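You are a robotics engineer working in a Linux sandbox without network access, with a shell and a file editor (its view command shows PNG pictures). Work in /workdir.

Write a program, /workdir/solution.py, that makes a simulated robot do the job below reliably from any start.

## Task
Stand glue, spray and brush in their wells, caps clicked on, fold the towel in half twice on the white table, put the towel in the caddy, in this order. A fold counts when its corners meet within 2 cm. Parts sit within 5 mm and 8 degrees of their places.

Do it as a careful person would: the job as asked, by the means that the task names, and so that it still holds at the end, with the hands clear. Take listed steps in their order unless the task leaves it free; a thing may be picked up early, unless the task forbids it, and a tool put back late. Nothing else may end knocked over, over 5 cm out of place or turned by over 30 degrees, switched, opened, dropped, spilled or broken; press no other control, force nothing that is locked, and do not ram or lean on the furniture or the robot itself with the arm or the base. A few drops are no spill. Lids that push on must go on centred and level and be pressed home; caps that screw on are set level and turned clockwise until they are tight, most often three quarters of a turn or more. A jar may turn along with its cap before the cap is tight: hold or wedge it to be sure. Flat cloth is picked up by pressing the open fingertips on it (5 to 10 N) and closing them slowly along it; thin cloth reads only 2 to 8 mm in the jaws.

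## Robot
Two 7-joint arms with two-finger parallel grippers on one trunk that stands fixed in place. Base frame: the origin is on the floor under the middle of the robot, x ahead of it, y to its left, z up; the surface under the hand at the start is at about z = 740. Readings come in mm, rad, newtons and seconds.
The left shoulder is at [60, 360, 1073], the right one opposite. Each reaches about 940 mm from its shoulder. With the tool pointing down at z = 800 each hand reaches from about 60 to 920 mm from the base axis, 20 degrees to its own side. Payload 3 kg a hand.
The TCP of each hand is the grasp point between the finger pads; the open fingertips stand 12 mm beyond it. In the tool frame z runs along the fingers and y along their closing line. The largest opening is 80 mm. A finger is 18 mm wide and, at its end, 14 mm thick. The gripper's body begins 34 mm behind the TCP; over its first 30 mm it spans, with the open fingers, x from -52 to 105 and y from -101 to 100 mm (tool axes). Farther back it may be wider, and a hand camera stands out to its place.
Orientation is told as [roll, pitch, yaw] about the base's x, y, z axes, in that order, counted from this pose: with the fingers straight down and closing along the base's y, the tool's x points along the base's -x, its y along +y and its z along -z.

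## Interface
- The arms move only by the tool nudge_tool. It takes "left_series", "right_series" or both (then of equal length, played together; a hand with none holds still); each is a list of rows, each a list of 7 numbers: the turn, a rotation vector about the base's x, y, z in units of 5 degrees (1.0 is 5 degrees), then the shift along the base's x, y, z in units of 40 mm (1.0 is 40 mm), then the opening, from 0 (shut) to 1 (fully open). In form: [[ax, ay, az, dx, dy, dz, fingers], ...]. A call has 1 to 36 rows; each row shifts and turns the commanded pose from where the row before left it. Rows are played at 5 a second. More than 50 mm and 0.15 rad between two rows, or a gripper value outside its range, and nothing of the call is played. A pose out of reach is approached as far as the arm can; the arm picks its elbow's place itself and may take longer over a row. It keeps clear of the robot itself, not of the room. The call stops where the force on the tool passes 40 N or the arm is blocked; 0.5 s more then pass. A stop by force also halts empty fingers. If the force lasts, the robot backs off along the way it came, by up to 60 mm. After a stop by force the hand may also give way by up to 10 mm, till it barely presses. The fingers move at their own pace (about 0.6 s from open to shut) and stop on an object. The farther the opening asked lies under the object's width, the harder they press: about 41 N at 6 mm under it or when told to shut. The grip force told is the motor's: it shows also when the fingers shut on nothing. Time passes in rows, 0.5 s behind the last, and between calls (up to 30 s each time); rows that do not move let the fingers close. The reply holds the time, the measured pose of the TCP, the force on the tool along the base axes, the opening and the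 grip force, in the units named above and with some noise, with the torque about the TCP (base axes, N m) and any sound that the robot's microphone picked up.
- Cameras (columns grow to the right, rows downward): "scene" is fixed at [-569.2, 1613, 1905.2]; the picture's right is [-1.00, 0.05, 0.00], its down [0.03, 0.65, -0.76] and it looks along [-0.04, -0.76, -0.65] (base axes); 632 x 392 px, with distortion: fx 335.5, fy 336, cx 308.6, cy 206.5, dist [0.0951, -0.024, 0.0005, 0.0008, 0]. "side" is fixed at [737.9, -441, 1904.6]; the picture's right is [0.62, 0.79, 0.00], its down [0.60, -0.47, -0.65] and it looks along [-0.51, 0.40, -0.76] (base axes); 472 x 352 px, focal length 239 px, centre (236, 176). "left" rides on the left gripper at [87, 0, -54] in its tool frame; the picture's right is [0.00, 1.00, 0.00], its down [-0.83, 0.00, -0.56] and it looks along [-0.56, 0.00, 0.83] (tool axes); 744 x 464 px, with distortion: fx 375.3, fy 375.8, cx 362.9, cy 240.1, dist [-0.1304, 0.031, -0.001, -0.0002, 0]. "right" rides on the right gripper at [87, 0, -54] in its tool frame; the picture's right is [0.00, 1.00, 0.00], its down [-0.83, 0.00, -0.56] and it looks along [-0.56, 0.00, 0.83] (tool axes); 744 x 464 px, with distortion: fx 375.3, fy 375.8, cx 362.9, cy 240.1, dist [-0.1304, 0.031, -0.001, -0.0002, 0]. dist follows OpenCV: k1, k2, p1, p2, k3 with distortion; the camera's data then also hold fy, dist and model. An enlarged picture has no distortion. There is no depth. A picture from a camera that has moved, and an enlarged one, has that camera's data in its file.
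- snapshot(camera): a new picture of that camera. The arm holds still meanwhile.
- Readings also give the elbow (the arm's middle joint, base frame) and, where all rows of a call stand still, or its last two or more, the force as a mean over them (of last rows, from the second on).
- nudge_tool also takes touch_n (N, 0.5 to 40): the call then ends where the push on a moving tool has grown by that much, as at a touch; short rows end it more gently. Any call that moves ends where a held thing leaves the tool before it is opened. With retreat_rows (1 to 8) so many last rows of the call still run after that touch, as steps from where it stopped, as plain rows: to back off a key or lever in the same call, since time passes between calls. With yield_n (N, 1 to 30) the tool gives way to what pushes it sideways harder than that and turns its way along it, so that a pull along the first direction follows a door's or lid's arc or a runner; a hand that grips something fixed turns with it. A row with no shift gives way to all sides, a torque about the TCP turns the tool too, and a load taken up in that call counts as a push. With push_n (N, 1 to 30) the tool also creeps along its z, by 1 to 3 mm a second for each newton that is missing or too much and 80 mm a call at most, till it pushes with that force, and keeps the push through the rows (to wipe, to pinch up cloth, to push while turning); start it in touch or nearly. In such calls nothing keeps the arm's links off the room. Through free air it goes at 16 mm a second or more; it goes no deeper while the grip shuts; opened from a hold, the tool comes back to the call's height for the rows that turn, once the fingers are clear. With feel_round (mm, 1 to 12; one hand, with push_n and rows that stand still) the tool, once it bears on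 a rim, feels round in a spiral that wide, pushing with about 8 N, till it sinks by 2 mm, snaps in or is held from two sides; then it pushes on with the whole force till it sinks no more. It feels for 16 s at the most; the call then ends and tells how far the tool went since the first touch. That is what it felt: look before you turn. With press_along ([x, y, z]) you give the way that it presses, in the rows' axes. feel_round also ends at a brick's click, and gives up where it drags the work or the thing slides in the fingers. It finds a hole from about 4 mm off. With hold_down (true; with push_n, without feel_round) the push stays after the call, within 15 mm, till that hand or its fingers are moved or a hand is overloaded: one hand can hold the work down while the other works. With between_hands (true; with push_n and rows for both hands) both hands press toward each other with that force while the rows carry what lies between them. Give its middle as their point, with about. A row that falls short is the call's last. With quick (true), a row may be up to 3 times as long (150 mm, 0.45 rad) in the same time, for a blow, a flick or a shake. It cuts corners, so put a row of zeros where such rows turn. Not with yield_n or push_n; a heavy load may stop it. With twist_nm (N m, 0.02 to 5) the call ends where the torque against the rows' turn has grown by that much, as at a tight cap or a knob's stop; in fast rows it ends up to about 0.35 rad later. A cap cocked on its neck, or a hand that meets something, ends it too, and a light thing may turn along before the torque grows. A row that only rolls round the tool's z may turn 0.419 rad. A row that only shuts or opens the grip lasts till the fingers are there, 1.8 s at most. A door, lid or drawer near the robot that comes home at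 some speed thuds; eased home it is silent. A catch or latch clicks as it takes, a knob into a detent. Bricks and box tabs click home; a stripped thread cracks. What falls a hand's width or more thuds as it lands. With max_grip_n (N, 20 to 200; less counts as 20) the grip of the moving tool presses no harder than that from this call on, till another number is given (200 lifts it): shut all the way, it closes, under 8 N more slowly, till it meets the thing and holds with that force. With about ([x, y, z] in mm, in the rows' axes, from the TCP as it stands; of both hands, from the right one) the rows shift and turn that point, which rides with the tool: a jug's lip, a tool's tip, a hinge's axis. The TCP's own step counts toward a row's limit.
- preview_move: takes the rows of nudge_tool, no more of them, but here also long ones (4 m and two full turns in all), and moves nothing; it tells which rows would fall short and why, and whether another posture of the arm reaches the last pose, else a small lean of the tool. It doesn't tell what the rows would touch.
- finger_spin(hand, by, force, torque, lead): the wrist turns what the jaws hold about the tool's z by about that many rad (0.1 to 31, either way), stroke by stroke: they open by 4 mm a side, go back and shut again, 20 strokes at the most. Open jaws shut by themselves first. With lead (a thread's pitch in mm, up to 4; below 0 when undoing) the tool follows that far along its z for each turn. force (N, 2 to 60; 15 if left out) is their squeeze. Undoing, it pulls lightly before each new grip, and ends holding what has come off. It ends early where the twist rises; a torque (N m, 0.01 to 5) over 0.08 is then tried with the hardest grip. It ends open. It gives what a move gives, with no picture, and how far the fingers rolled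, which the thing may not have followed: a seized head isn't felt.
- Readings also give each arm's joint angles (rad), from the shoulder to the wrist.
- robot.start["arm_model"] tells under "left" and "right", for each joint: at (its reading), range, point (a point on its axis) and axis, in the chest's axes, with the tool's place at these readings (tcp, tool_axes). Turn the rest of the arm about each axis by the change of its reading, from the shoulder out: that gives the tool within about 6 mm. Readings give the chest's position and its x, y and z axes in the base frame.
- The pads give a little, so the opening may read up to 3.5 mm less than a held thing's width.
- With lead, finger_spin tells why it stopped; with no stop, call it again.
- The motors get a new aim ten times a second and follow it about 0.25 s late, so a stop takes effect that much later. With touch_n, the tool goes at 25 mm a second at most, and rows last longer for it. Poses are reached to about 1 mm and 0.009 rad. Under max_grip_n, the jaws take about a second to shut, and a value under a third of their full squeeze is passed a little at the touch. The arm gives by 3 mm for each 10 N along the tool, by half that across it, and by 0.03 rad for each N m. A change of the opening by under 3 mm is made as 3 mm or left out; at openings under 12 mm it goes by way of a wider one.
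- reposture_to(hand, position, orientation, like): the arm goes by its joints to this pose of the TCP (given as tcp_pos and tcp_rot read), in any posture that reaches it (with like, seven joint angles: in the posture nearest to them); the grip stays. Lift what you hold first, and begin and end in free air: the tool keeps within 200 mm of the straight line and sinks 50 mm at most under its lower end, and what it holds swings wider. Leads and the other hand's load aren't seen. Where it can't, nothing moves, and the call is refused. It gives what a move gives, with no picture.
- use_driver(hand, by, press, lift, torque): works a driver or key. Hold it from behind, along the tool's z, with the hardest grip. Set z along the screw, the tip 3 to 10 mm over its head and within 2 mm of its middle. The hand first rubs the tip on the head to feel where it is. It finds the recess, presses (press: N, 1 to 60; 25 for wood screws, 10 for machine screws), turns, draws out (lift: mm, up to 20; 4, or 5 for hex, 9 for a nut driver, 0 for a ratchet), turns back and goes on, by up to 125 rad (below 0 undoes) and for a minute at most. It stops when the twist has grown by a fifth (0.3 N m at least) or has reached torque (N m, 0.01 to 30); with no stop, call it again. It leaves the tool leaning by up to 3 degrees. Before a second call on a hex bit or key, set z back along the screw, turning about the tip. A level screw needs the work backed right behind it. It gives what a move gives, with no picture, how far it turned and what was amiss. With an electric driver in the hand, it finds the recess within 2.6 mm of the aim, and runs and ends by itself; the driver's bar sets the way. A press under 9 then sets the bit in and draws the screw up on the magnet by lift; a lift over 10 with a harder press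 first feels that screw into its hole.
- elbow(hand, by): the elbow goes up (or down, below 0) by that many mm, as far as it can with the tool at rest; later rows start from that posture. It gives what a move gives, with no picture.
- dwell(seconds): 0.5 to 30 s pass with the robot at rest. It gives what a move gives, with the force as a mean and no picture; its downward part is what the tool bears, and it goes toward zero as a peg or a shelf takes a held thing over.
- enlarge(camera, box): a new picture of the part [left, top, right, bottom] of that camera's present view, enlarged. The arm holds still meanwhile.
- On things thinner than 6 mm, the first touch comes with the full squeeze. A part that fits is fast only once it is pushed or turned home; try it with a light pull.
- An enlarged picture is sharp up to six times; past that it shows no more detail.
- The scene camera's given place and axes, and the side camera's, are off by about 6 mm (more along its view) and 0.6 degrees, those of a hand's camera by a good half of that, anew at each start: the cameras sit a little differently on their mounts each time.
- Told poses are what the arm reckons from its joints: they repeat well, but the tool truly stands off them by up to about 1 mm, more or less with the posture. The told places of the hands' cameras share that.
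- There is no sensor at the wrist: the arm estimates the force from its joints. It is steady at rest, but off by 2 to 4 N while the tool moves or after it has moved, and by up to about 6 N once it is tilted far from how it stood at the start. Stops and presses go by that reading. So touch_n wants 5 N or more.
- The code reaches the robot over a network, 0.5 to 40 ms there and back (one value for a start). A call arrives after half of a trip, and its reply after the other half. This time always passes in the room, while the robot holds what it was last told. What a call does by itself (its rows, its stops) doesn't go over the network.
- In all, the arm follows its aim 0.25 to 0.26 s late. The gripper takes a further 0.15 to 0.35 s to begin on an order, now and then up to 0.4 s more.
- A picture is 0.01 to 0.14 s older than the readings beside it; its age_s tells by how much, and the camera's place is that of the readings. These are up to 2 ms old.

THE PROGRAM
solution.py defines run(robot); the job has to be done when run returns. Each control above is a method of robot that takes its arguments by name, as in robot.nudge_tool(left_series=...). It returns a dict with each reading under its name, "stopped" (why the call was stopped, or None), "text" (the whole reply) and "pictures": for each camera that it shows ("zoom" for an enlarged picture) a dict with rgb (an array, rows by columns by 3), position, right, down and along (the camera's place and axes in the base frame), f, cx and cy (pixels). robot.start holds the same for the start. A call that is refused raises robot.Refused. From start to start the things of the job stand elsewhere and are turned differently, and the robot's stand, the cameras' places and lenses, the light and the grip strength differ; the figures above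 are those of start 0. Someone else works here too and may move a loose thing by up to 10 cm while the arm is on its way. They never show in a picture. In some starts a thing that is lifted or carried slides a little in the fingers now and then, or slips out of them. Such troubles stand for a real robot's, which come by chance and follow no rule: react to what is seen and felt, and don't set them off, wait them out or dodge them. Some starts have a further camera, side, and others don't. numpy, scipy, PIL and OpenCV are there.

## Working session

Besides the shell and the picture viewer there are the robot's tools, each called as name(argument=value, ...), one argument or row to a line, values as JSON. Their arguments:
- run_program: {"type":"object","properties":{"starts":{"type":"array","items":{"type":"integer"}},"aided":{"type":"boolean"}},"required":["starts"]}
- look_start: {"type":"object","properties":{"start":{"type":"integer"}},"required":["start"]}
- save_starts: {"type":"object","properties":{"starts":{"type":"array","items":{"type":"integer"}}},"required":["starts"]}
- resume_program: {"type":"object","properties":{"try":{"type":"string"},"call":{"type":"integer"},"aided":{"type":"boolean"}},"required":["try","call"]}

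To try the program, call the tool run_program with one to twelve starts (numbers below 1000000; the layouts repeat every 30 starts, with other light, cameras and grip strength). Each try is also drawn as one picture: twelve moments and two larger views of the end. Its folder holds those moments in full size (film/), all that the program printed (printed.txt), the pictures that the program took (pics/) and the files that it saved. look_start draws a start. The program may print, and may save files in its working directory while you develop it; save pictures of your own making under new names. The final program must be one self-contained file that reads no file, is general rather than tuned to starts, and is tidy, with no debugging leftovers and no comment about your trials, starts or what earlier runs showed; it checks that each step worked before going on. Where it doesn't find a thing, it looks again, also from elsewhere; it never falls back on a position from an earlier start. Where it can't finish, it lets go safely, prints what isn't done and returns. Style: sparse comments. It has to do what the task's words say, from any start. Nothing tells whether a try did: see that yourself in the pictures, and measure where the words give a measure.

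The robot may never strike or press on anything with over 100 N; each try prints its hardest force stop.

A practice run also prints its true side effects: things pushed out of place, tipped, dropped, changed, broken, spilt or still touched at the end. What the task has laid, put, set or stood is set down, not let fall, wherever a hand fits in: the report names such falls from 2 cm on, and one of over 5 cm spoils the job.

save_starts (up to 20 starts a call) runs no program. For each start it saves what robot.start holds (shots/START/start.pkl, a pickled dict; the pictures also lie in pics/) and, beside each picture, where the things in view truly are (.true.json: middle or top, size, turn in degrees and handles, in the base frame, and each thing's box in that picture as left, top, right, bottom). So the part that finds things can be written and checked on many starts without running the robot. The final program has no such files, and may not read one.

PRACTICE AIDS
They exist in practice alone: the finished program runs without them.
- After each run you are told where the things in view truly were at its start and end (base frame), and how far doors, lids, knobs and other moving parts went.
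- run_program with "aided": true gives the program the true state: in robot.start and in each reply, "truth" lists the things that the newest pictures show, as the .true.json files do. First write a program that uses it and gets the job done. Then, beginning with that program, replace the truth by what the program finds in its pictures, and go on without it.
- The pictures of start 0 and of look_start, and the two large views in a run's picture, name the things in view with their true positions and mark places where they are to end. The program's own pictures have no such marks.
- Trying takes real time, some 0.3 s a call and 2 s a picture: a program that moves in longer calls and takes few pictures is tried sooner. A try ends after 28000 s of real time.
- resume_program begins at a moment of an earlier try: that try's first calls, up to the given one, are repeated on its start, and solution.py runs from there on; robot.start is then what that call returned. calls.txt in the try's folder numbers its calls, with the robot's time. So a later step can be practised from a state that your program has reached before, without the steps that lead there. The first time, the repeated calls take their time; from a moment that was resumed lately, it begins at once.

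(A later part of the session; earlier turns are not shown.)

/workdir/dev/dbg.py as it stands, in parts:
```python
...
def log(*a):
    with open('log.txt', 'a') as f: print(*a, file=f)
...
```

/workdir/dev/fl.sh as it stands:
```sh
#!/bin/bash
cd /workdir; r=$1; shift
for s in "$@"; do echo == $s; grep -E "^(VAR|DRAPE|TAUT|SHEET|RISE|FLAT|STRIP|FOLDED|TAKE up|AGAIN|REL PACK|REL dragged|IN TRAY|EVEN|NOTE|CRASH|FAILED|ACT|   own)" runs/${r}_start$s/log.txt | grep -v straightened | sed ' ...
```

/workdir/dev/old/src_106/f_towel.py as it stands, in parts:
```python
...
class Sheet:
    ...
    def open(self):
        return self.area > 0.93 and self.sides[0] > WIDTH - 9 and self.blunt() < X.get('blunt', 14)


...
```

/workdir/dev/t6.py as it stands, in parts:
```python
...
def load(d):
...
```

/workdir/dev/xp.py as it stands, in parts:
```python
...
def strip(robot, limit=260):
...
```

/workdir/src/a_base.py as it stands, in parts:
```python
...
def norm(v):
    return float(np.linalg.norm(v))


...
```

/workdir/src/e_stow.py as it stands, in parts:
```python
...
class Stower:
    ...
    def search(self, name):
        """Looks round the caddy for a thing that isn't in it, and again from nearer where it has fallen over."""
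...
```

```bash
cd /workdir && bash dev/fl.sh 122 80 82 83 86 | cut -c1-100
```

```text
== 80
NOTE felt 5.4
   | 1 0.19 [118 218] [ 464 -211] [36 59 27 64] z 4 2 43 1
 two 370 plain | 2 0.52 [249 316] [ 607 -236] [ 10 9 132 52] z 3 1 1 1
 two 295 edge | 3 0.97 [315 316] [ 573 -181] [ 6 3 20 7] z 9 1 4 7
 smooth   | 4 0.98 [315 317] [ 573 -179] [ 6 3 11 7] z 9 1 4 1
RISE [(5.9), (-3.2)]
FLAT at call 258 316.6
STRIP top-bottom [[1, -1, 1], [2, 4, 2]]
 fold1   | 5 0.50 [159 318] [ 490 -150] [5 4 3 4] z 1 3 11 10
FOLDED 1 True True
RISE [(-4.7), (12.5)]
 one  plain | 6 0.49 [159 317] [ 491 -151] [6 6 3 5] z 1 3 8 7
 two 286 edge | 7 0.57 [252 312] [ 633 -203] [80 89 17 5] z 18 15 2 20
 two 276 edge | 8 0.55 [242 317] [ 628 -200] [88 4 2 96] z 13 11 12 22
 two 285 edge | 9 0.57 [244 327] [ 625 -200] [104 91 7 4] z 13 9 8 20
 two 296 edge | 10 0.58 [252 328] [ 608 -208] [109 99 8 9] z 10 9 4 21
 two 303 plain | 11 0.59 [239 336] [ 610 -197] [100 88 8 7] z 10 11 1 20
 two 290 edge | 12 0.58 [240 334] [ 625 -205] [ 89 7 4 109] z 8 10 1 20
 two 288 edge | 13 0.57 [237 340] [ 617 -209] [ 88 7 2 109] z 9 9 1 20
 two 288 edge | 14 0.56 [235 351] [ 637 -211] [114 93 3 3] z 10 8 1 21
 two 338 plain | 15 0.36 [156 346] [ 648 -224] [121 44 4 9] z 8 1 2 20
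 two 335 plain | 16 0.35 [156 363] [ 648 -217] [ 35 32 6 121] z 11 1 1 20
 two 330 plain | 17 0.34 [137 360] [ 658 -231] [117 12 23 3] z 11 1 1 22
 two 330 plain | 18 0.33 [137 361] [ 661 -233] [128 2 21 7] z 11 1 1 26
 two 325 plain | 19 0.33 [135 385] [ 645 -207] [ 29 103 10 121] z 16 1 1 25
NOTE separate []
NOTE mishap the right hand was stopped on its way: out of reach
 two 229 plain | 20 0.34 [142 392] [ 677 -170] [ 30 104 10 129] z 7 1 10 26
NOTE separate []
NOTE mishap the right hand was stopped on its way: out of reach
 two 322 plain | 21 0.32 [136 410] [ 666 -204] [ 62 72 14 119] z 8 1 1 23
 two 263 plain | 22 0.36 [193 411] [ 621 -248] [ 16 175 185 1] z 3 3 19 26
 two 244 plain | 23 0.46 [198 421] [ 657 -237] [ 23 173 176 7] z 3 20 7 1
 two 384 plain | 24 0.36 [174 434] [ 598 -220] [150 19 27 143] z 4 1 1 18
 two 257 plain | 25 0.87 [308 313] [ 577 -183] [ 2 42 6 28] z 4 1 5 1
 two 284 edge | 26 0.97 [315 321] [ 553 -210] [14 4 23 4] z 3 24 3 21
 smooth   | 27 0.97 [315 320] [ 553 -209] [12 4 22 3] z 3 26 3 21
 two 284 edge | 28 0.99 [317 318] [ 552 -187] [ 8 3 12 4] z 12 1 6 1
RISE [(-4.0), (6.7)]
FLAT at call 729 1257.4
STRIP top-bottom [[4, 4, 7], [2, 7, 2]]
 fold1   | 29 0.51 [159 322] [ 488 -150] [6 6 5 4] z 1 3 11 4
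FOLDED 1 True True
RISE [(-4.7), (10.0)]
TAKE up  [4.1, 4.4] [-3, 2]
REL PACKET spread 17 / 17 [[-7, -2, 2], [2, -2, 6], [8, 6, 1], [-2, 2, 1]] [30.3, 30.3]
 fold2   | 30 0.26 [161 163] [504 -63] [3 8 6 8] z 2 6 1 1
FOLDED 2 True True
EVEN [161.3 163.2] 0 1.6 slack 3.8
RISE [(4.0)]
   | 31 0.26 [162 163] [504 -64] [4 8 5 9] z 2 6 1 1
   | 32 0.26 [162 167] [643 246] [ 3 8 8 10] z 3 6 1 1
REL dragged spread 15 / 16 [[-2, 6, 9], [-6, -7, 11], [8, -5, 5], [2, 5, 5]] [3.1, 79.9]
   | 33 0.26 [165 166] [430 271] [14 9 8 12] z 9 11 5 5
IN TRAY [165. 166.] 0.255 [14.  9.  8. 12.] 1413.8
== 82
NOTE slid [-0. -2. -1.] 0
   | 1 0.17 [114 204] [ 453 -127] [39 23 65 18] z 6 14 1 1
 two 180 plain | 2 0.44 [213 292] [ 639 -151] [20 88 43 4] z 2 1 7 1
 two 361 plain | 3 0.46 [283 305] [ 600 -160] [ 11 24 228 4] z 11 23 1 6
 two 242 plain | 4 0.47 [215 426] [ 637 -178] [ 5 188 212 2] z 1 1 8 20
 two 257 plain | 5 0.48 [214 429] [ 626 -187] [ 7 187 201 8] z 1 1 1 14
 two 403 plain | 6 0.45 [202 443] [ 603 -146] [190 200 0 5] z 7 18 13 1
 two 265 plain | 7 0.50 [211 431] [ 635 -208] [ 7 200 199 9] z 1 1 1 6
 two 398 plain | 8 0.44 [191 445] [ 607 -192] [171 178 8 19] z 2 20 3 1
NOTE lost
 two 274 plain | 9 0.71 [301 309] [509 12] [ 26 8 8 167] z 5 1 6 1
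 two 278 edge | 10 0.98 [316 318] [ 547 -127] [ 5 2 20 5] z 1 1 6 3
 smooth   | 11 0.99 [316 317] [ 547 -127] [ 4 1 19 4] z 1 1 6 3
 two 284 edge | 12 0.99 [317 319] [ 539 -137] [17 4 7 3] z 12 12 1 15
 smooth   | 13 1.00 [317 319] [ 539 -137] [9 5 6 3] z 13 17 1 15
RISE [(15.2), (0.9)]
 two 283 edge | 14 0.99 [317 318] [ 542 -132] [ 4 2 12 4] z 1 1 6 3
RISE [(-0.4), (2.9)]
FLAT at call 447 693.0
STRIP top-bottom [[1, 6, 1], [0, 4, 6]]
 fold1   | 15 0.51 [159 322] [488 -92] [5 4 5 5] z 4 3 1 7
FOLDED 1 True True
RISE [(3.3), (5.5)]
TAKE up  [3.8, 4.2] [2, -1]
REL PACKET spread 17 / 18 [[10, 7, 4], [-2, -3, 1], [-6, 0, 7], [2, 0, 12]] [29.7, 30.1]
 fold2   | 16 0.26 [161 164] [502 -21] [2 6 7 8] z 4 1 7 12
FOLDED 2 True True
EVEN [161.3 163.8] 17 2.4 slack 1.9
 one one  plain | 17 0.39 [189 318] [ 591 -219] [ 36 19 122 56] z 2 15 13 29
 two 260 plain | 18 0.45 [241 268] [ 608 -129] [26 54 72 12] z 1 18 1 1
 two 259 plain | 19 0.52 [252 284] [ 618 -145] [60 3 23 66] z 1 1 2 9
 two 221 plain | 20 0.74 [271 311] [ 584 -126] [32 48 4 14] z 5 1 23 13
 two 228 plain | 21 0.74 [253 314] [ 612 -162] [ 4 28 28 28] z 5 16 1 4
 two 271 edge | 22 0.99 [317 319] [ 541 -129] [ 8 5 18 8] z 1 1 16 1
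 smooth   | 23 0.99 [317 317] [ 541 -129] [ 9 4 18 8] z 1 1 16 1
 two 279 edge | 24 0.99 [317 318] [ 541 -138] [13 3 9 3] z 14 11 1 16
RISE [(7.7), (-1.1)]
 two 276 edge | 25 0.99 [318 319] [ 543 -133] [ 7 3 19 5] z 1 1 16 1
 smooth   | 26 0.99 [318 319] [ 547 -129] [ 8 4 19 5] z 1 1 16 1
 two 282 edge | 27 1.00 [318 318] [ 539 -138] [15 2 8 3] z 14 12 1 16
RISE [(0.3), (8.5)]
 two 281 edge | 28 0.98 [317 320] [ 555 -121] [ 6 3 23 5] z 1 1 15 1
 smooth   | 29 0.98 [317 320] [ 556 -121] [ 6 3 21 5] z 1 1 15 1
 two 282 edge | 30 0.99 [318 320] [ 541 -139] [20 3 11 2] z 15 12 1 16
 smooth   | 31 0.99 [318 319] [ 540 -139] [ 4 10 3 9] z 14 16 1 16
RISE [(12.3), (0.2)]
 two 282 edge | 32 0.99 [316 320] [ 541 -137] [ 6 3 14 4] z 1 1 16 1
RISE [(1.7), (1.0)]
FLAT at call 778 1322.7
STRIP top-bottom [[2, 5, 0], [3, 4, 2]]
 fold1   | 33 0.51 [159 322] [487 -90] [4 4 5 5] z 2 2 1 3
FOLDED 1 True True
RISE [(2.4), (-0.8)]
TAKE up  [5.2, 4.2] [1, 1]
REL PACKET spread 11 / 13 [[6, 5, 7], [1, -5, 1], [-4, 0, 1], [-1, 0, 12]] [30.4, 30.1]
 fold2   | 34 0.26 [160 162] [500 -20] [3 4 5 8] z 7 1 1 12
FOLDED 2 True True
EVEN [160.4 161.9] 11 2.2 slack 4.0
RISE [(14.4)]
   | 35 0.25 [159 161] [500 -21] [2 3 5 8] z 7 1 1 12
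   | 36 0.25 [160 162] [634 -10] [5 9 2 3] z 7 1 1 10
REL dragged spread 18 / 18 [[-10, -8, 18], [-2, 0, 5], [2, 0, 8], [4, 4, 16]] [4.2, 80.1]
   | 37 0.25 [164 165] [592 242] [ 9 14 11 14] z 17 5 9 18
IN TRAY [164. 165.] 0.251 [ 9. 14. 11. 14.] 1482.5
== 83
   | 1 0.20 [121 199] [ 446 -100] [43 15 17 13] z 1 19 63 1
 two 292 edge | 2 0.58 [283 309] [ 655 -180] [ 3 46 195 48] z 4 1 40 1
NOTE lost
 two 338 plain | 3 0.33 [143 388] [ 478 -323] [ 37 122 20 97] z 7 1 1 20
 two   | 4 0.32 [134 404] [ 480 -319] [ 37 112 21 94] z 6 1 7 14
 two 283 edge | 5 0.83 [315 318] [ 589 -124] [ 10 5 103 5] z 1 1 2 2
 two 286 edge | 6 0.99 [316 322] [ 548 -170] [11 3 15 3] z 9 19 8 1
RISE [(-2.8), (-1.8)]
FLAT at call 276 392.9
STRIP top-bottom [[1, -8, 5], [4, -10, 8]]
 fold1   | 7 0.51 [158 324] [ 489 -108] [5 5 3 5] z 9 1 1 6
FOLDED 1 True True
RISE [(0.7), (-1.1)]
TAKE up  [2.1, 1.8] [2, 0]
REL PACKET spread 252 / 252 [[45, 106, 12], [-43, -96, 3], [-55, -125, 5], [43, 96, 2]] [30.4, 29.7]
 fold2   | 8 0.38 [182 284] [465 -65] [ 5 120 24 30] z 12 3 5 2
FOLDED 2 True False
 one  plain | 9 0.44 [180 434] [ 553 -216] [ 58 26 152 120] z 6 28 6 10
 two 222 plain | 10 0.88 [317 319] [ 551 -152] [20 22 62 15] z 5 1 5 12
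 two 287 edge | 11 0.99 [317 317] [ 545 -167] [ 6 3 15 3] z 6 16 4 1
RISE [(13.4), (-4.6)]
 two 283 edge | 12 0.99 [318 319] [ 547 -156] [16 2 14 5] z 1 1 6 12
RISE [(1.8), (-2.4)]
FLAT at call 413 650.8
STRIP top-bottom [[2, 3, 1], [20, 14, 9]]
 fold1   | 13 0.51 [159 320] [ 488 -109] [4 2 4 5] z 7 6 5 14
FOLDED 1 True True
RISE [(4.4), (-3.1)]
TAKE up  [5.9, 3.8] [1, 0]
REL PACKET spread 28 / 33 [[8, 3, 1], [-2, -1, 1], [-6, 1, 7], [2, -24, 19]] [29.7, 30.1]
 fold2   | 14 0.26 [161 162] [499 -31] [3 3 5 4] z 1 1 7 19
FOLDED 2 True True
EVEN [160.9 161.9] 0 6.5 slack 1.8
 one  plain | 15 0.25 [161 161] [505 -31] [4 4 4 4] z 1 1 10 18
 two 124 plain | 16 0.34 [176 273] [ 674 -142] [ 52 15 18 106] z 10 1 5 14
 two 369 plain | 17 0.70 [309 313] [ 542 -160] [ 31 1 139 2] z 5 22 19 9
 two 146 plain | 18 0.75 [278 314] [ 590 -198] [18 76 6 36] z 2 23 1 9
 two 182 plain | 19 0.96 [316 317] [ 569 -159] [ 4 15 5 45] z 8 1 4 15
 smooth   | 20 0.98 [316 317] [ 602 -127] [11 5 32 4] z 8 1 4 15
 two 277 edge | 21 0.99 [316 318] [ 532 -178] [34 3 9 2] z 3 13 1 1
 smooth   | 22 0.99 [316 319] [ 530 -176] [10 4 8 2] z 3 26 1 1
RISE [(22.1), (-8.6)]
 two 281 edge | 23 0.99 [317 322] [ 544 -159] [ 9 2 11 2] z 1 1 9 7
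RISE [(-1.2), (-0.9)]
FLAT at call 620 1052.3
STRIP top-bottom [[0, 5, 1], [4, 10, 9]]
 fold1   | 24 0.51 [159 322] [ 488 -107] [3 3 4 3] z 6 5 1 10
FOLDED 1 True True
RISE [(3.1), (-6.8)]
TAKE up  [4.2, 3.8] [0, -2]
REL PACKET spread 12 / 16 [[8, 3, 1], [-2, -1, 1], [-4, 1, 2], [2, -5, 14]] [30.1, 30.1]
 fold2   | 25 0.26 [160 161] [502 -31] [2 3 5 4] z 1 1 2 14
FOLDED 2 True True
EVEN [160.5 161.4] 13 1.9 slack 3.2
 one  plain | 26 0.45 [197 343] [ 564 -165] [78 88 78 26] z 12 28 1 20
NOTE separate ['left', 'right']
 two   | 27 0.43 [216 309] [ 561 -164] [ 39 9 182 67] z 3 28 1 10
 two 261 plain | 28 0.66 [283 283] [ 516 -162] [38 58 10 3] z 6 1 8 11
 two 238 plain | 29 0.86 [282 321] [ 565 -165] [ 4 22 3 28] z 7 16 10 1
 two 265 plain | 30 0.97 [317 318] [ 562 -180] [11 10 24 5] z 2 1 13 2
 smooth   | 31 0.98 [316 316] [ 580 -194] [11 8 18 5] z 2 1 13 2
RISE [(1.1), (2.3)]
FLAT at call 772 1337.4
STRIP top-bottom [[0, -12, -1], [15, -14, 14]]
 fold1   | 32 0.50 [160 322] [ 487 -106] [28 5 3 7] z 6 20 34 5
FOLDED 1 True True
RISE [(3.6), (23.2)]
FAILED the towel could not be folded evenly
== 86
NOTE desync left [-3.  4. -8.]
NOTE desync left [ 2. -1.  8.]
   | 1 0.23 [160 199] [ 578 -275] [47 10 56 35] z 1 20 56 1
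 two 325 plain | 2 0.49 [218 390] [ 636 -274] [171 14 17 173] z 2 18 4 1
 two 291 edge | 3 0.99 [317 317] [ 529 -294] [6 2 9 6] z 1 1 3 1
RISE [(-3.0), (-0.3)]
FLAT at call 229 287.6
STRIP top-bottom [[0, -4, 2], [2, -5, 5]]
 fold1   | 4 0.50 [159 319] [ 525 -157] [4 3 3 4] z 1 2 7 3
FOLDED 1 True True
RISE [(2.0), (1.3)]
TAKE up  [2.2, 3.8] [-1, 0]
REL PACKET spread 26 / 26 [[-6, 3, 1], [-12, -9, 7], [8, 9, 9], [6, -3, 1]] [30.4, 29.8]
 fold2   | 5 0.26 [162 171] [531 -76] [11 6 7 11] z 1 7 9 1
FOLDED 2 True False
 one one  plain | 6 0.38 [168 391] [ 634 -260] [116 55 110 49] z 1 10 11 8
 two 430 plain | 7 0.42 [177 429] [ 599 -326] [162 166 9 3] z 1 1 7 1
 two 374 plain | 8 0.45 [197 447] [ 612 -328] [187 7 14 182] z 10 7 19 1
 two 220 plain | 9 0.47 [207 423] [ 640 -227] [ 35 4 198 169] z 1 11 8 22
 two   | 10 0.46 [200 423] [ 641 -219] [ 33 7 193 160] z 1 10 10 10
 two 459 plain | 11 0.40 [215 299] [ 494 -516] [ 61 161 15 15] z 16 1 15 2
 one  plain | 12 0.49 [197 395] [ 613 -228] [108 166 17 85] z 16 1 13 5
 two 418 plain | 13 0.39 [190 386] [ 605 -343] [177 171 16 3] z 6 16 6 11
 two 284 edge | 14 0.97 [315 317] [ 543 -271] [19 5 10 6] z 1 3 1 26
 smooth   | 15 0.98 [316 318] [ 542 -272] [6 9 7 4] z 1 3 1 25
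RISE [(18.8), (-2.0)]
 two 284 edge | 16 0.89 [286 319] [ 555 -296] [5 2 5 1] z 6 9 3 25
 two 285 edge | 17 0.99 [316 321] [ 535 -275] [11 1 7 5] z 8 10 1 14
RISE [(7.5), (-2.1)]
FLAT at call 514 838.5
STRIP top-bottom [[2, -1, 2], [10, 8, 12]]
 fold1   | 18 0.50 [159 320] [ 524 -158] [6 4 3 5] z 3 1 3 15
FOLDED 1 True True
RISE [(0.0), (0.2)]
TAKE up  [2.9, 3.9] [-1, 0]
REL PACKET spread 14 / 22 [[-2, 10, 8], [-8, 2, 1], [2, -2, 2], [4, -2, 18]] [30.0, 30.0]
 fold2   | 19 0.26 [162 165] [542 -70] [ 7 6 10 5] z 8 1 2 18
FOLDED 2 True True
EVEN [162.3 165.4] 0 5.6 slack 2.4
 one  plain | 20 0.43 [186 328] [ 646 -270] [ 37 73 103 44] z 8 1 8 25
 two 264 plain | 21 0.98 [314 319] [ 550 -293] [ 2 14 3 26] z 7 1 14 1
 smooth   | 22 0.99 [317 318] [ 543 -285] [ 2 13 3 31] z 6 1 14 1
 two 287 edge | 23 0.87 [306 317] [ 557 -267] [17 2 38 3] z 26 17 1 15
 two 285 edge | 24 0.98 [314 324] [ 541 -279] [ 2 12 2 16] z 10 1 13 1
RISE [(4.4), (-1.3)]
FLAT at call 653 1096.5
STRIP top-bottom [[1, -16, 2], [3, -6, 9]]
 fold1   | 25 0.51 [159 325] [ 524 -158] [7 7 4 5] z 13 3 1 4
FOLDED 1 True True
RISE [(7.2), (-1.2)]
TAKE up  [2.2, 4.0] [0, 0]
REL PACKET spread 40 / 41 [[6, 15, 15], [19, -23, 8], [-6, 6, 8], [-10, -6, 13]] [29.8, 30.1]
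 fold2   | 26 0.26 [166 167] [540 -65] [ 7 6 11 11] z 15 8 8 13
FOLDED 2 True True
EVEN [165.6 166.9] 17 2.0 slack 3.3
 one  plain | 27 0.34 [143 403] [ 648 -265] [130 138 1 11] z 32 26 4 27
 two 262 plain | 28 0.45 [175 419] [ 653 -213] [ 7 43 123 156] z 27 1 1 7
 two 262 plain | 29 0.38 [157 421] [ 648 -214] [ 30 26 129 124] z 9 3 1 1
 two 168 plain | 30 0.40 [185 357] [ 668 -343] [ 30 102 148 33] z 7 4 1 4
 one  plain | 31 0.39 [150 419] [ 645 -268] [ 11 40 108 138] z 1 1 16 1
 two 315 plain | 32 0.38 [135 411] [ 659 -255] [ 1 102 13 133] z 8 1 25 3
NOTE mishap the towel could not be spread out
FAILED the towel could not be folded evenly
```

```bash
cd /workdir && ls runs/122_start82/pics | head -8; ls runs/122_start82/pics | tail -4; grep -B3 "^SHEET 14 " runs/122_start82/log.txt | cut -c1-160; sed -n 1,179p src/b_view.py; nproc
```

```text
000_left.json
000_left.png
000_right.json
000_right.png
000_scene.json
000_scene.png
000_side.json
000_side.png
930_left.json
930_left.png
931_scene.json
931_scene.png
#442 dwell w0.6 t688.7 | L [429.6, 280.2, 999.3] r[0, 0, -90] F[-2.8, 1.4, 0.6] w80.1 g0 | R [527.3, -82.3, 1154.3] r[1, 25, 90] F[0.7, -1.2, -0.1] w80.1 g0
#443 snapshot w0.9 {'camera': 'right'}
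   own [[391, 34, 741], [704, 13, 741], [697, -295, 746], [383, -284, 743]] open 1.0 top 751.0 {}
SHEET 14 area 0.99 [317. 318.] [ 542. -132.] [ 4.  2. 12.  4.]


# ---------------------------------------------------------------- pictures

class View:
    """A picture with its camera model."""

    def __init__(self, picture):
        self.rgb = np.ascontiguousarray(picture["rgb"][..., :3], dtype=np.uint8)
        self.eye = vec(*picture["position"])
        self.axes = Rotation.from_matrix(np.array([picture[k] for k in ("right", "down", "along")]).T).as_matrix()
        self.lens = np.array([[picture["f"], 0, picture["cx"]], [0, picture.get("fy", picture["f"]), picture["cy"]], [0, 0, 1]])
        self.dist = vec(*picture.get("dist", [0] * 5))
        self.open = np.ones(self.rgb.shape[:2], bool)
        self.image = balanced(self.rgb)
        self.tones = tones(self.image)

    def project(self, points):
        q = (np.asarray(points, float) - self.eye) @ self.axes
        depth = np.maximum(q[..., 2], 1e-3)
        x, y = np.clip(q[..., 0] / depth, -2, 2), np.clip(q[..., 1] / depth, -2, 2)
        k1, k2, p1, p2, k3 = self.dist
        r = x * x + y * y
        gain = 1 + r * (k1 + r * (k2 + r * k3))
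        u = x * gain + 2 * p1 * x * y + p2 * (r + 2 * x * x)
        v = y * gain + p1 * (r + 2 * y * y) + 2 * p2 * x * y
        return np.stack([self.lens[0, 0] * u + self.lens[0, 2], self.lens[1, 1] * v + self.lens[1, 2]], -1)

    def rays(self, pixels):
        pixels = np.asarray(pixels, float).reshape(-1, 1, 2)
        flat = cv2.undistortPointsIter(pixels, self.lens, self.dist, None, None, (cv2.TERM_CRITERIA_COUNT, 20, 0))
        return np.c_[flat.reshape(-1, 2), np.ones(len(flat))] @ self.axes.T

    def on_level(self, pixels, z):
        rays = self.rays(pixels)
        return self.eye + rays * ((z - self.eye[2]) / rays[:, 2:])

    def sample(self, image, points, outside=0):
        uv = self.project(points).astype(np.float32)
        return cv2.remap(image, uv[..., 0], uv[..., 1], cv2.INTER_LINEAR, borderValue=outside)

    def edges(self, pixels, normals, reach, hidden=None, rising=False):
        """The sharpest edge near each pixel along its normal, and whether there is one."""
        steps = np.arange(-reach - 2, reach + 2.01, 0.25)
        grid = (pixels[:, None] + normals[:, None] * steps[:, None]).astype(np.float32)
        profile = cv2.remap(np.sqrt(self.image), grid[..., 0], grid[..., 1], cv2.INTER_CUBIC)
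        slope = 4 * ndimage.gaussian_filter1d(profile, 3, axis=1, order=1)[:, 8:-8]
        sharp = slope.sum(2) / 3 ** 0.5 if rising else np.linalg.norm(slope, axis=2)
        best = sharp.argmax(1)
        clear = (self.open if hidden is None else self.open & ~hidden).astype(np.uint8)
        seen = cv2.remap(clear, grid[..., 0], grid[..., 1], cv2.INTER_NEAREST).all(1)
        found = seen & (best > 0) & (best < sharp.shape[1] - 1) & (sharp.max(1) > 0.025)
        return pixels + normals * steps[8:-8][best][:, None], found, seen


class Camera:
    """A hand camera, whose true seat on the gripper is found from the outline of the open pads."""

    PADS = np.array([(6.7, s * (40 + d), 11.4, 0, -1) for s in (-1, 1) for d in (2, 3.5, 5, 6.5, 8)]
                    + [(x, s * 40, z, -s, 0) for s in (-1, 1)
                       for x, z in ((-4.4, 11.4), (-5.6, 10.9), (-6.5, 10.2), (-7.1, 9.2), (-7.6, 8.1))])
    SPREAD = vec(2.2, 2.2, 4.2, 0.005, 0.005, 0.005)

    def __init__(self, view, p, axes):
        self.told = (view.eye - p) @ axes, axes.T @ view.axes
        self.error, self.pads, self.tuned = np.zeros(6), None, False

    def seat(self, view, error, p=np.zeros(3), axes=np.eye(3)):
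        """Moves the view to where the camera is with that error, which counts in likely spreads."""
        (eye, own), error = self.told, error * self.SPREAD
        view.eye, view.axes = p + axes @ (eye + own @ error[:3]), axes @ own @ spun(error[3:])
        return view

    def misfit(self, view, error, edges, found):
        return np.sum((self.seat(view, error).project(self.PADS[:, :3]) - edges) * self.PADS[:, 3:], 1)[found]

    def calibrate(self, view):
        light, normals = np.log(view.image.max(2) + 0.05), self.PADS[:, 3:]

        def pads(q):
            return self.seat(view, q).project(self.PADS[:, :3])

        def contrast(q):
            inner, outer = (ndimage.map_coordinates(light, (pads(q) + d * normals).T[::-1], order=1) for d in (-5, 5))
            return np.minimum(outer - inner, 0.5).sum() - 0.5 * np.sum(inner > -0.7) - 0.05 * q @ q

        q = max((0.8 * vec(*q, 0, 0, 0) for q in itertools.product(range(-5, 6), repeat=3)), key=contrast)
        for reach in (8, 4):
            seen = view.edges(pads(q), normals, reach, rising=True)[:2]
            q = least_squares(lambda z: np.r_[2 * np.arcsinh(self.misfit(view, z, *seen)), z], q).x
        if np.sum(abs(self.misfit(view, q, *seen)) < 0.8) >= 18:
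            self.error, self.pads = q, seen

    def tune(self, views, caddy):
        """Fits the seat and the empty caddy's pose together to pictures from different sides."""
        guesses, z = [caddy.snapped(view)[0] for view in views], np.r_[self.error, caddy.pose]

        def misfit(z):
            parts = [3 * self.misfit(views[0], z[:6], *self.pads)] if self.pads else []
            for view, (normals, edges, found, _) in zip(views, seen):
                self.seat(view, z[:6], *view.tool)
                parts.append(np.sum((view.project(Caddy(z[6:]).points(view)) - edges) * normals, 1)[found])
            return np.concatenate(parts)

        for reach in (5, 3, 2):
            seen = [guess.observe(view, reach, None) for guess, view in zip(guesses, views)]
            z = least_squares(lambda z: np.r_[misfit(z), 2 * z[:6]], z, loss="soft_l1", f_scale=0.2 * reach).x
            good, guesses = abs(misfit(z)) < 1.3, [Caddy(z[6:])] * len(views)
        log('  tune', good.sum(), len(good), (z[:6] * self.SPREAD * (1, 1, 1, 57, 57, 57)).round(2), z[6:].round(1))  #D
        if good.sum() > max(150 * len(views), 0.8 * len(good)):
            self.error, self.tuned = z[:6], True
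        for view in views:
            self.seat(view, self.error, *view.tool)

    def placed(self, view, p, axes, opening):
        """The view from where the camera truly is, with the fingers masked."""
        if opening > FULL - 1 and not (self.pads or self.tuned):
            self.calibrate(view)
        view.tool = p, axes
        self.seat(view, self.error, p, axes)
        half = max(opening / 2 - 2.5, 0)
        (left, v), (right, _) = view.project(p + np.array([[11, -half, 13], [11, half, 13]]) @ axes.T).astype(int)
        view.open[max(v - 4, 0):, :left + 1] = view.open[max(v - 4, 0):, right:] = False
        return view


class Chart:
    """A level grid on the table: rows run along x, columns along y."""

    def __init__(self, low, high, cell):
        self.low, self.cell = vec(*low[:2]), cell
        self.x, self.y = np.meshgrid(np.arange(low[0], high[0], cell), np.arange(low[1], high[1], cell), indexing="ij")

    def points(self, z):
        return np.dstack([self.x, self.y, np.full(self.x.shape, z)])

    def place(self, contour):
        return self.low + self.cell * np.asarray(contour, float).reshape(-1, 2)[:, ::-1]

    def index(self, places):
        return np.round((np.asarray(places)[..., :2] - self.low) / self.cell).astype(int)


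def balanced(rgb):
    """The picture with its bright, dull parts (the table) made neutral grey of level 1."""
    image = rgb.astype(np.float32)
    top, low = image.max(2), image.min(2)
    dull = (top - low < 0.3 * top) & (top < 250)
    if dull.sum() < 500:
        return image / 160
    bright = dull & (top >= np.percentile(top[dull], 55))
    return image / np.median(image[bright], axis=0)


def tones(image):
    """Masks of the colours that matter."""
    r, g, b = np.moveaxis(cv2.GaussianBlur(image, (0, 0), 0.7), -1, 0) + 0.01
    top, low = np.maximum.reduce([r, g, b]), np.minimum.reduce([r, g, b])
    return {
        "blue": (b > 1.45 * r) & (b > 1.2 * g) & (g > 1.1 * r),
        "purple": (r > 1.06 * g) & (b > np.where(top > 0.4, 1.2, 1.35) * g) & (b > 1.08 * r),
        "green": (g > 1.5 * r) & (g > 0.95 * b) | (g > 1.17 * r) & (g > 1.1 * b),
        "red": (r > 1.9 * g) & (r > 1.6 * b) & (g < 1.2 * b),
        "pink": (r > 1.15 * g) & (g < 1.15 * b),
        "yellow": (g > 1.3 * b) & (g > 0.55 * r) & (g < 1.1 * r),
        "orange": (b < 0.62 * r) & (g < 0.74 * r) & (g - b > 0.05 * r),
        "white": (low > 0.72 * top) & (top > 0.3),
    }


def blobs(mask, least):
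    count, labels, stats, _ = cv2.connectedComponentsWithStats(mask.astype(np.uint8), connectivity=4)
    order = sorted(range(1, count), key=lambda k: -stats[k, cv2.CC_STAT_AREA])
    return [labels == k for k in order if stats[k, cv2.CC_STAT_AREA] >= least]


def outline(mask):
    contours, _ = cv2.findContours(mask.astype(np.uint8), cv2.RETR_EXTERNAL, cv2.CHAIN_APPROX_NONE)
    return max(contours, key=len).reshape(-1, 2)
2
```

```bash
cd /workdir && cat > dev/an124.py <<'E'
import re, glob, numpy as np
rows=[]
for d in sorted(glob.glob('runs/11[578]_*')+glob.glob('runs/12[1-9]_*')):
    own=None; act=''; dr=''
    for l in open(d+'/log.txt'):
        if l.startswith('   own'): own=np.array(eval(re.search(r'\[\[.*?\]\]',l).group()),float)
        if l.startswith('ACT'): act=l.split()[1]
        if l.startswith('DRAPE'): dr=l.split()[1]
        if l.startswith('SHEET') and own is not None:
            k=int(l.split()[1]); area=float(l.split()[3]); br=re.findall(r'\[(.*?)\]',l); sides=np.array(br[0].split(),float); bl=np.array(br[2].split(),float)
            if area>0.95 and bl.max()<20:
                c=own; o=np.argsort(-c[:,1]); nl,fl=sorted(o[:2],key=lambda k:c[k,0]); nr,fr=sorted(o[2:],key=lambda k:c[k,0])
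                n=lambda v: np.linalg.norm(v[:2])
                u=c[nl]+c[fl]-c[nr]-c[fr]; u[2]=0; u/=np.linalg.norm(u)
                sh=(c[nl]+c[nr]-c[fl]-c[fr])@u/2
                rows.append((d,k,nl%2,act,dr,sh,n(c[nl]-c[fr])-n(c[nr]-c[fl]),bl,c[[nl,fl,fr,nr],2]-740,np.degrees(np.arctan2(u[1],u[0]))-90))
import pickle; pickle.dump(rows,open('dev/flats.pkl','wb'))
for p in (0,1):
    for a in ('two','smooth'):
        for dr in ('edge','plain'):
            r=[x for x in rows if x[2]==p and x[3]==a and x[4]==dr]
            print(p,a,dr,len(r),'diag',sorted(int(round(x[6])) for x in r))
for p in (0,1):
    r=[x for x in rows if x[2]==p and x[4]=='edge']
    print(p,'rot',sorted(round(x[9],1) for x in r))
    print(np.median([x[8] for x in r],0))
E
python3 dev/an124.py | sed 's/np.float64//g'
```

```text
0 two edge 48 diag [-2, -1, 1, 2, 2, 2, 2, 2, 3, 4, 5, 5, 5, 5, 5, 6, 6, 7, 7, 8, 8, 8, 8, 8, 8, 8, 8, 8, 9, 9, 11, 11, 12, 12, 13, 13, 14, 15, 16, 16, 16, 18, 20, 21, 24, 25, 30, 32]
0 two plain 6 diag [-12, -9, -6, 12, 23, 25]
0 smooth edge 6 diag [2, 13, 16, 21, 23, 30]
0 smooth plain 3 diag [21, 23, 24]
1 two edge 47 diag [-35, -33, -28, -27, -26, -26, -20, -19, -19, -18, -18, -17, -15, -15, -14, -13, -11, -11, -10, -10, -9, -9, -9, -8, -8, -7, -7, -7, -7, -7, -6, -6, -6, -6, -5, -4, -4, -2, -2, -2, -1, -1, -1, -1, -1, 4, 6]
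1 two plain 7 diag [-19, -7, -7, -3, -2, 1, 6]
1 smooth edge 8 diag [-25, -22, -21, -20, -19, -15, -11, -10]
1 smooth plain 1 diag [-20]
0 rot [(-13.0), (-12.9), (-11.6), (-10.2), (-6.4), (-6.3), (-5.4), (-4.3), (-3.5), (-3.1), (-3.0), (-3.0), (-1.8), (-1.7), (-1.7), (-1.5), (-1.5), (-1.4), (-1.4), (-1.4), (-1.4), (-1.3), (-1.3), (-1.2), (-1.0), (-0.8), (-0.6), (-0.5), (-0.4), (-0.4), (-0.3), (-0.3), (-0.3), (-0.2), (-0.1), (-0.1), (0.0), (0.0), (0.1), (0.3), (0.3), (0.4), (0.5), (0.5), (0.5), (0.6), (0.6), (0.6), (0.6), (0.6), (0.7), (1.2), (2.2), (2.4)]
[1. 3. 9. 1.]
1 rot [(-9.1), (-7.6), (-4.0), (-3.3), (-3.0), (-2.6), (-2.5), (-2.2), (-2.1), (-1.9), (-1.8), (-1.8), (-1.6), (-1.6), (-1.5), (-1.1), (-1.1), (-1.1), (-1.0), (-1.0), (-0.9), (-0.9), (-0.9), (-0.8), (-0.6), (-0.6), (-0.6), (-0.5), (-0.5), (-0.5), (-0.4), (-0.3), (-0.2), (-0.1), (-0.1), (0.0), (0.4), (0.6), (0.7), (1.1), (1.1), (1.5), (1.8), (1.9), (2.6), (2.6), (3.0), (3.1), (3.5), (3.5), (3.6), (4.0), (4.1), (4.3), (4.4)]
[1. 6. 6. 1.]
```

```bash
cd /workdir && python3 - <<'E'
import pickle, numpy as np
rows=pickle.load(open('dev/flats.pkl','rb'))
seen=set()
for p in (0,1):
    print('parity',p)
    seen=set()
    for x in rows:
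        if x[7].max()<16 and x[0] not in seen:
            seen.add(x[0])
            if x[2]==p: print(x[0][5:],x[1],x[3],x[4],'diag %.0f'%x[6],'z nl fl fr nr',x[8].astype(int),x[7].astype(int))
E
```

```text
parity 0
115_start54 7 smooth  diag 6 z nl fl fr nr [2 1 1 1] [7 5 8 2]
115_start56 4 two  diag 14 z nl fl fr nr [ 2  9  6 11] [13  6  6  4]
115_start57 3 two  diag -5 z nl fl fr nr [ 2 12 11  1] [5 5 3 8]
115_start59 3 two  diag 1 z nl fl fr nr [ 4 15 10  4] [3 6 5 5]
115_start61 4 two  diag 5 z nl fl fr nr [ 1 13  8  1] [6 1 3 5]
115_start65 3 two  diag -8 z nl fl fr nr [ 5 16 10  1] [2 5 3 9]
117_start49 3 two plain diag 12 z nl fl fr nr [ 4 26  7  1] [4 3 5 8]
117_start56 7 smooth plain diag 24 z nl fl fr nr [ 4 28  1 11] [ 6  5 11  3]
118_start67 5 two edge diag 25 z nl fl fr nr [13  3  9 19] [15  2  9  2]
118_start68 5 two plain diag -9 z nl fl fr nr [10  8 11  1] [9 6 2 8]
118_start71 4 two edge diag 8 z nl fl fr nr [ 1  1 10  1] [ 7  1 11  4]
118_start72 4 two edge diag 5 z nl fl fr nr [3 6 1 2] [5 3 4 4]
118_start74 6 two plain diag -6 z nl fl fr nr [ 5  1 10  1] [6 6 6 5]
118_start75 4 two edge diag 2 z nl fl fr nr [ 1 12  5  1] [5 3 3 2]
121_start40 3 two edge diag 2 z nl fl fr nr [1 1 9 1] [5 1 7 6]
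121_start57 4 two edge diag 6 z nl fl fr nr [ 1  1  1 11] [5 5 6 8]
121_start67 4 two edge diag -2 z nl fl fr nr [ 1 10  9  1] [4 4 3 5]
121_start72 4 two edge diag 7 z nl fl fr nr [ 1 15  7  1] [6 3 7 6]
121_start74 3 two edge diag 4 z nl fl fr nr [ 1  3 12  1] [8 2 4 3]
122_start80 4 smooth edge diag 2 z nl fl fr nr [4 1 9 1] [ 6  3 11  7]
122_start85 4 two edge diag 5 z nl fl fr nr [ 1  1  6 11] [ 6  6  3 10]
122_start87 6 two edge diag -1 z nl fl fr nr [ 1  1 12  3] [7 9 3 4]
122_start89 3 two edge diag 1 z nl fl fr nr [ 5 13 10  1] [3 3 3 3]
123_start40 4 two edge diag 2 z nl fl fr nr [ 1 12 10  2] [6 2 3 5]
123_start49 5 two edge diag 7 z nl fl fr nr [ 1 13 13  9] [4 2 7 5]
123_start52 3 two edge diag 8 z nl fl fr nr [1 4 8 1] [7 1 9 5]
123_start57 4 two edge diag 12 z nl fl fr nr [ 2 18  1  6] [ 6  9 11  5]
123_start60 4 two plain diag -12 z nl fl fr nr [ 2  6 13  1] [11  4  5  4]
123_start61 5 two edge diag 8 z nl fl fr nr [ 4 12  1  1] [8 6 4 3]
parity 1
115_start55 4 two  diag 3 z nl fl fr nr [11  5 10  1] [5 1 8 2]
115_start58 3 two  diag 1 z nl fl fr nr [12  1  7  2] [2 3 1 8]
115_start60 4 two  diag -3 z nl fl fr nr [ 1 11 14  1] [5 2 2 6]
115_start62 8 two  diag -12 z nl fl fr nr [ 8  6  1 12] [ 8  4 14  3]
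115_start64 6 two  diag -19 z nl fl fr nr [ 8  9 13  1] [ 3  6  3 14]
117_start54 6 two edge diag -19 z nl fl fr nr [12 10  8  2] [ 6 10  2 11]
117_start62 3 two edge diag -7 z nl fl fr nr [ 8  4 10  1] [4 7 2 2]
117_start64 4 smooth edge diag -11 z nl fl fr nr [22  2  1  1] [7 9 6 7]
118_start66 4 two edge diag -20 z nl fl fr nr [11  1  1  1] [14  6  9  5]
118_start69 3 two plain diag 6 z nl fl fr nr [10  3  1  9] [3 5 7 1]
118_start70 5 two edge diag -10 z nl fl fr nr [1 7 1 1] [ 9  3 13  5]
118_start77 18 two plain diag -7 z nl fl fr nr [ 1  5 11  3] [5 3 7 5]
121_start49 4 two edge diag -9 z nl fl fr nr [ 1  2 12  1] [2 6 8 8]
121_start52 3 two edge diag -17 z nl fl fr nr [ 1  4 12  1] [ 8  4 12  4]
121_start59 4 two edge diag -7 z nl fl fr nr [1 3 1 1] [ 4 11  3  6]
121_start60 5 two edge diag -15 z nl fl fr nr [ 1  1 13  1] [ 8  3 10  6]
121_start61 3 two edge diag -6 z nl fl fr nr [1 1 1 1] [6 3 9 5]
121_start64 6 two edge diag -7 z nl fl fr nr [ 1  1 10  2] [ 3  4  8 11]
121_start69 3 two edge diag -1 z nl fl fr nr [14  5 10  4] [3 2 6 3]
122_start78 5 two plain diag -7 z nl fl fr nr [8 8 1 1] [ 5  4 13  5]
122_start79 6 two edge diag -2 z nl fl fr nr [1 9 2 1] [ 7  6 10  3]
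122_start81 3 two edge diag 6 z nl fl fr nr [1 1 1 4] [ 6  3  4 12]
122_start82 13 smooth edge diag -15 z nl fl fr nr [17 13 15  1] [9 5 6 3]
122_start83 6 two edge diag -18 z nl fl fr nr [ 1  8 19  9] [11  3 15  3]
122_start84 11 smooth edge diag -22 z nl fl fr nr [ 1 17 22  1] [ 8  4 13  3]
122_start86 3 two edge diag -4 z nl fl fr nr [1 1 1 3] [6 2 9 6]
122_start88 4 two plain diag 1 z nl fl fr nr [8 7 8 2] [3 6 5 8]
123_start59 4 two edge diag 4 z nl fl fr nr [ 1 11 11  5] [5 2 4 3]
123_start67 3 two edge diag -1 z nl fl fr nr [ 5 10 11  1] [5 2 2 2]
123_start72 5 two edge diag -11 z nl fl fr nr [ 1 10 14  1] [4 8 3 9]
123_start81 3 two plain diag -2 z nl fl fr nr [ 4 12  1  6] [ 2 14  8  5]
```

```bash
cd /workdir && grep -B7 "NOTE mishap" runs/122_start80/log.txt | cut -c1-420 | head -18; for d in runs/123_*; do grep -B1 "^PAR" $d/log.txt >/dev/null; python3 - $d <<'E'
import sys,re,numpy as np
own=None
for l in open(sys.argv[1]+'/log.txt'):
    if l.startswith('   own'): own=np.array(eval(re.search(r'\[\[.*?\]\]',l).group()),float)
    if l.startswith('PAR'):
        c=own; o=np.argsort(-c[:,1]); nl,fl=sorted(o[:2],key=lambda k:c[k,0]); nr,fr=sorted(o[2:],key=lambda k:c[k,0]); n=lambda v: np.linalg.norm(v[:2])
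        print(sys.argv[1][5:],l.strip(),'true diag %.1f'%(n(c[nl]-c[fr])-n(c[nr]-c[fl])),c[[nl,fl,fr,nr],2]-740)
E
done
```

```text
#568 nudge_tool w1.7 t949.8 | L [430.0, 281.7, 998.3] r[0, 0, -90] F[1.0, -1.8, -2.3] w79.9 g0
#569 nudge_tool w1.7 t952.8 | R [532.4, -144.1, 1155.0] r[0, 25, 90] F[1.2, -0.2, -0.7] w79.9 g0 J[1.5, 0.0, -0.9] E-311
#570 dwell w0.5 t953.8 | L [430.5, 281.4, 998.7] r[0, 0, -90] F[0.3, -0.3, -1.5] w79.9 g0 | R [532.4, -143.9, 1155.0] r[0, 25, 90] F[1.1, -0.1, -0.7] w79.9 g0 J[1.5, 0.0, -0.9] E-311
#571 snapshot w0.9 {'camera': 'right'}
#572 nudge_tool w1.7 t956.6 | R [644.0, -133.5, 1208.1] r[0, 25, 50] F[2.5, -3.4, 1.3] w79.9 g0 elbows [33.9, 472.1, 1379.1] [298.2, -220.9, 1246.9] joints [0.876, -0.525, -0.677, 2.69, -0.414, 0.92, -1.04] [0.763, 0.831, -0.887, 0.597, 0.342, 2.22, -0.73] !! right hand out of reach, approached as far as the arm can: row 6 (row 6: the arm is stretched; short by 16.0 mm and 0.087 rad)
NOTE separate []
#573 nudge_tool w0.5 t957.4 | R [643.6, -134.2, 1211.6] r[0, 25, 50] F[1.8, -0.2, 0.3] w79.9 g0 elbows [33.9, 472.1, 1379.1] [314.9, -233.0, 1232.2] joints [0.876, -0.525, -0.677, 2.69, -0.412, 0.92, -1.04] [0.675, 0.878, -0.822, 0.449, 0.347, 2.29, -0.705] !! right hand out of reach, approached as far as the arm can: row 1 (row 1: the arm is stretched; short by 7.0 mm and 0.0 rad)
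NOTE mishap the right hand was stopped on its way: out of reach
--
#593 nudge_tool w1.5 t994.5 | L [429.7, 280.4, 999.5] r[0, 0, -90] F[-0.2, -2.9, -0.7] w79.9 g0
#594 nudge_tool w1.5 t996.9 | R [526.4, -142.2, 1154.7] r[0, 25, 90] F[1.1, -0.4, 1.2] w79.9 g0
#595 dwell w0.5 t997.9 | L [430.1, 280.7, 999.7] r[0, 0, -90] F[-0.4, -1.3, -0.5] w79.9 g0 | R [526.6, -142.1, 1154.9] r[0, 25, 90] F[1.3, -0.5, 1.2] w79.9 g0
#596 snapshot w1.0 {'camera': 'right'}
#597 nudge_tool w1.7 t1000.5 | R [653.8, -164.3, 1212.4] r[0, 25, 46] F[0.8, -2.7, 0.6] w79.9 g0 elbows [40.9, 494.1, 1370.0] [320.0, -245.1, 1233.9] joints [0.986, -0.574, -0.78, 2.679, -0.492, 0.96, -0.977] [0.628, 0.867, -0.82, 0.464, 0.347, 2.285, -0.682] !! right hand out of reach, approached as far as the arm can: row 6 (row 6: the arm is stretched; short by 6.0 mm and 0.017 rad)
NOTE separate []
#598 nudge_tool w0.6 t1001.3 | R [653.0, -165.1, 1213.9] r[0, 25, 46] F[1.5, -2.2, 0.5] w79.9 g0 elbows [40.9, 494.1, 1370.0] [317.8, -244.0, 1237.0] joints [0.986, -0.574, -0.78, 2.679, -0.492, 0.96, -0.977] [0.632, 0.853, -0.794, 0.483, 0.321, 2.276, -0.681] !! right hand out of reach, approached as far as the arm can: row 1 (row 1: the arm is stretched; short by 8.0 mm and 0.0 rad)
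NOTE mishap the right hand was stopped on its way: out of reach
123_start40 PAR flat 0 shear 0.3 diag 1.5 [6. 2. 3. 5.] true diag 1.6 [ 1. 12. 10.  2.]
123_start40 PAR flat 1 shear -4.7 diag -3.9 [5. 7. 2. 4.] true diag -7.1 [ 1.  6. 10.  1.]
123_start49 PAR flat 0 shear 5.1 diag 3.1 [4. 2. 7. 5.] true diag 7.1 [ 1. 13. 13.  9.]
123_start49 PAR flat 1 shear -0.8 diag -6.9 [3. 6. 1. 6.] true diag -1.4 [ 1. 14.  3.  1.]
123_start52 PAR flat 0 shear 5.3 diag 9.3 [7. 1. 9. 5.] true diag 7.5 [1. 4. 8. 1.]
123_start52 PAR flat 1 shear -3.4 diag -4.4 [6. 3. 4. 2.] true diag -7.8 [ 1.  6. 11.  1.]
123_start57 PAR flat 0 shear 0.4 diag 3.9 [ 6.  9. 11.  5.] true diag 12.5 [ 2. 18.  1.  6.]
123_start57 PAR flat 1 shear -1.6 diag -5.2 [ 7.  6. 12.  6.] true diag -6.0 [1. 1. 1. 1.]
123_start59 PAR flat 1 shear 3.6 diag 2.8 [5. 2. 4. 3.] true diag 3.6 [ 1. 11. 11.  5.]
123_start60 PAR flat 0 shear -10.3 diag -8.5 [11.  4.  5.  4.] true diag -12.0 [ 2.  6. 13.  1.]
123_start60 PAR flat 1 shear -0.8 diag 0.2 [4. 1. 2. 4.] true diag -2.0 [ 1. 10. 12.  1.]
123_start61 PAR flat 0 shear -0.8 diag 3.3 [8. 6. 4. 3.] true diag 7.7 [ 4. 12.  1.  1.]
123_start61 PAR flat 1 shear -3.8 diag -7.6 [ 6.  2. 10.  4.] true diag -11.3 [ 1.  1. 11.  7.]
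123_start67 PAR flat 1 shear 1.1 diag 3.6 [5. 2. 2. 2.] true diag -0.7 [ 5. 10. 11.  1.]
123_start72 PAR flat 0 shear 2.6 diag 10.9 [ 5.  5.  3. 18.] true diag 13.0 [ 1. 13.  9.  1.]
123_start72 PAR flat 1 shear -2.5 diag -8.5 [4. 8. 3. 9.] true diag -10.6 [ 1. 10. 14.  1.]
123_start81 PAR flat 1 shear -0.6 diag -5.8 [ 2. 14.  8.  5.] true diag -1.5 [ 4. 12.  1.  6.]
123_start89 PAR flat 0 shear 29.6 diag 31.5 [39.  3.  7.  5.] true diag 45.7 [ 1.  4. 11. 14.]
```

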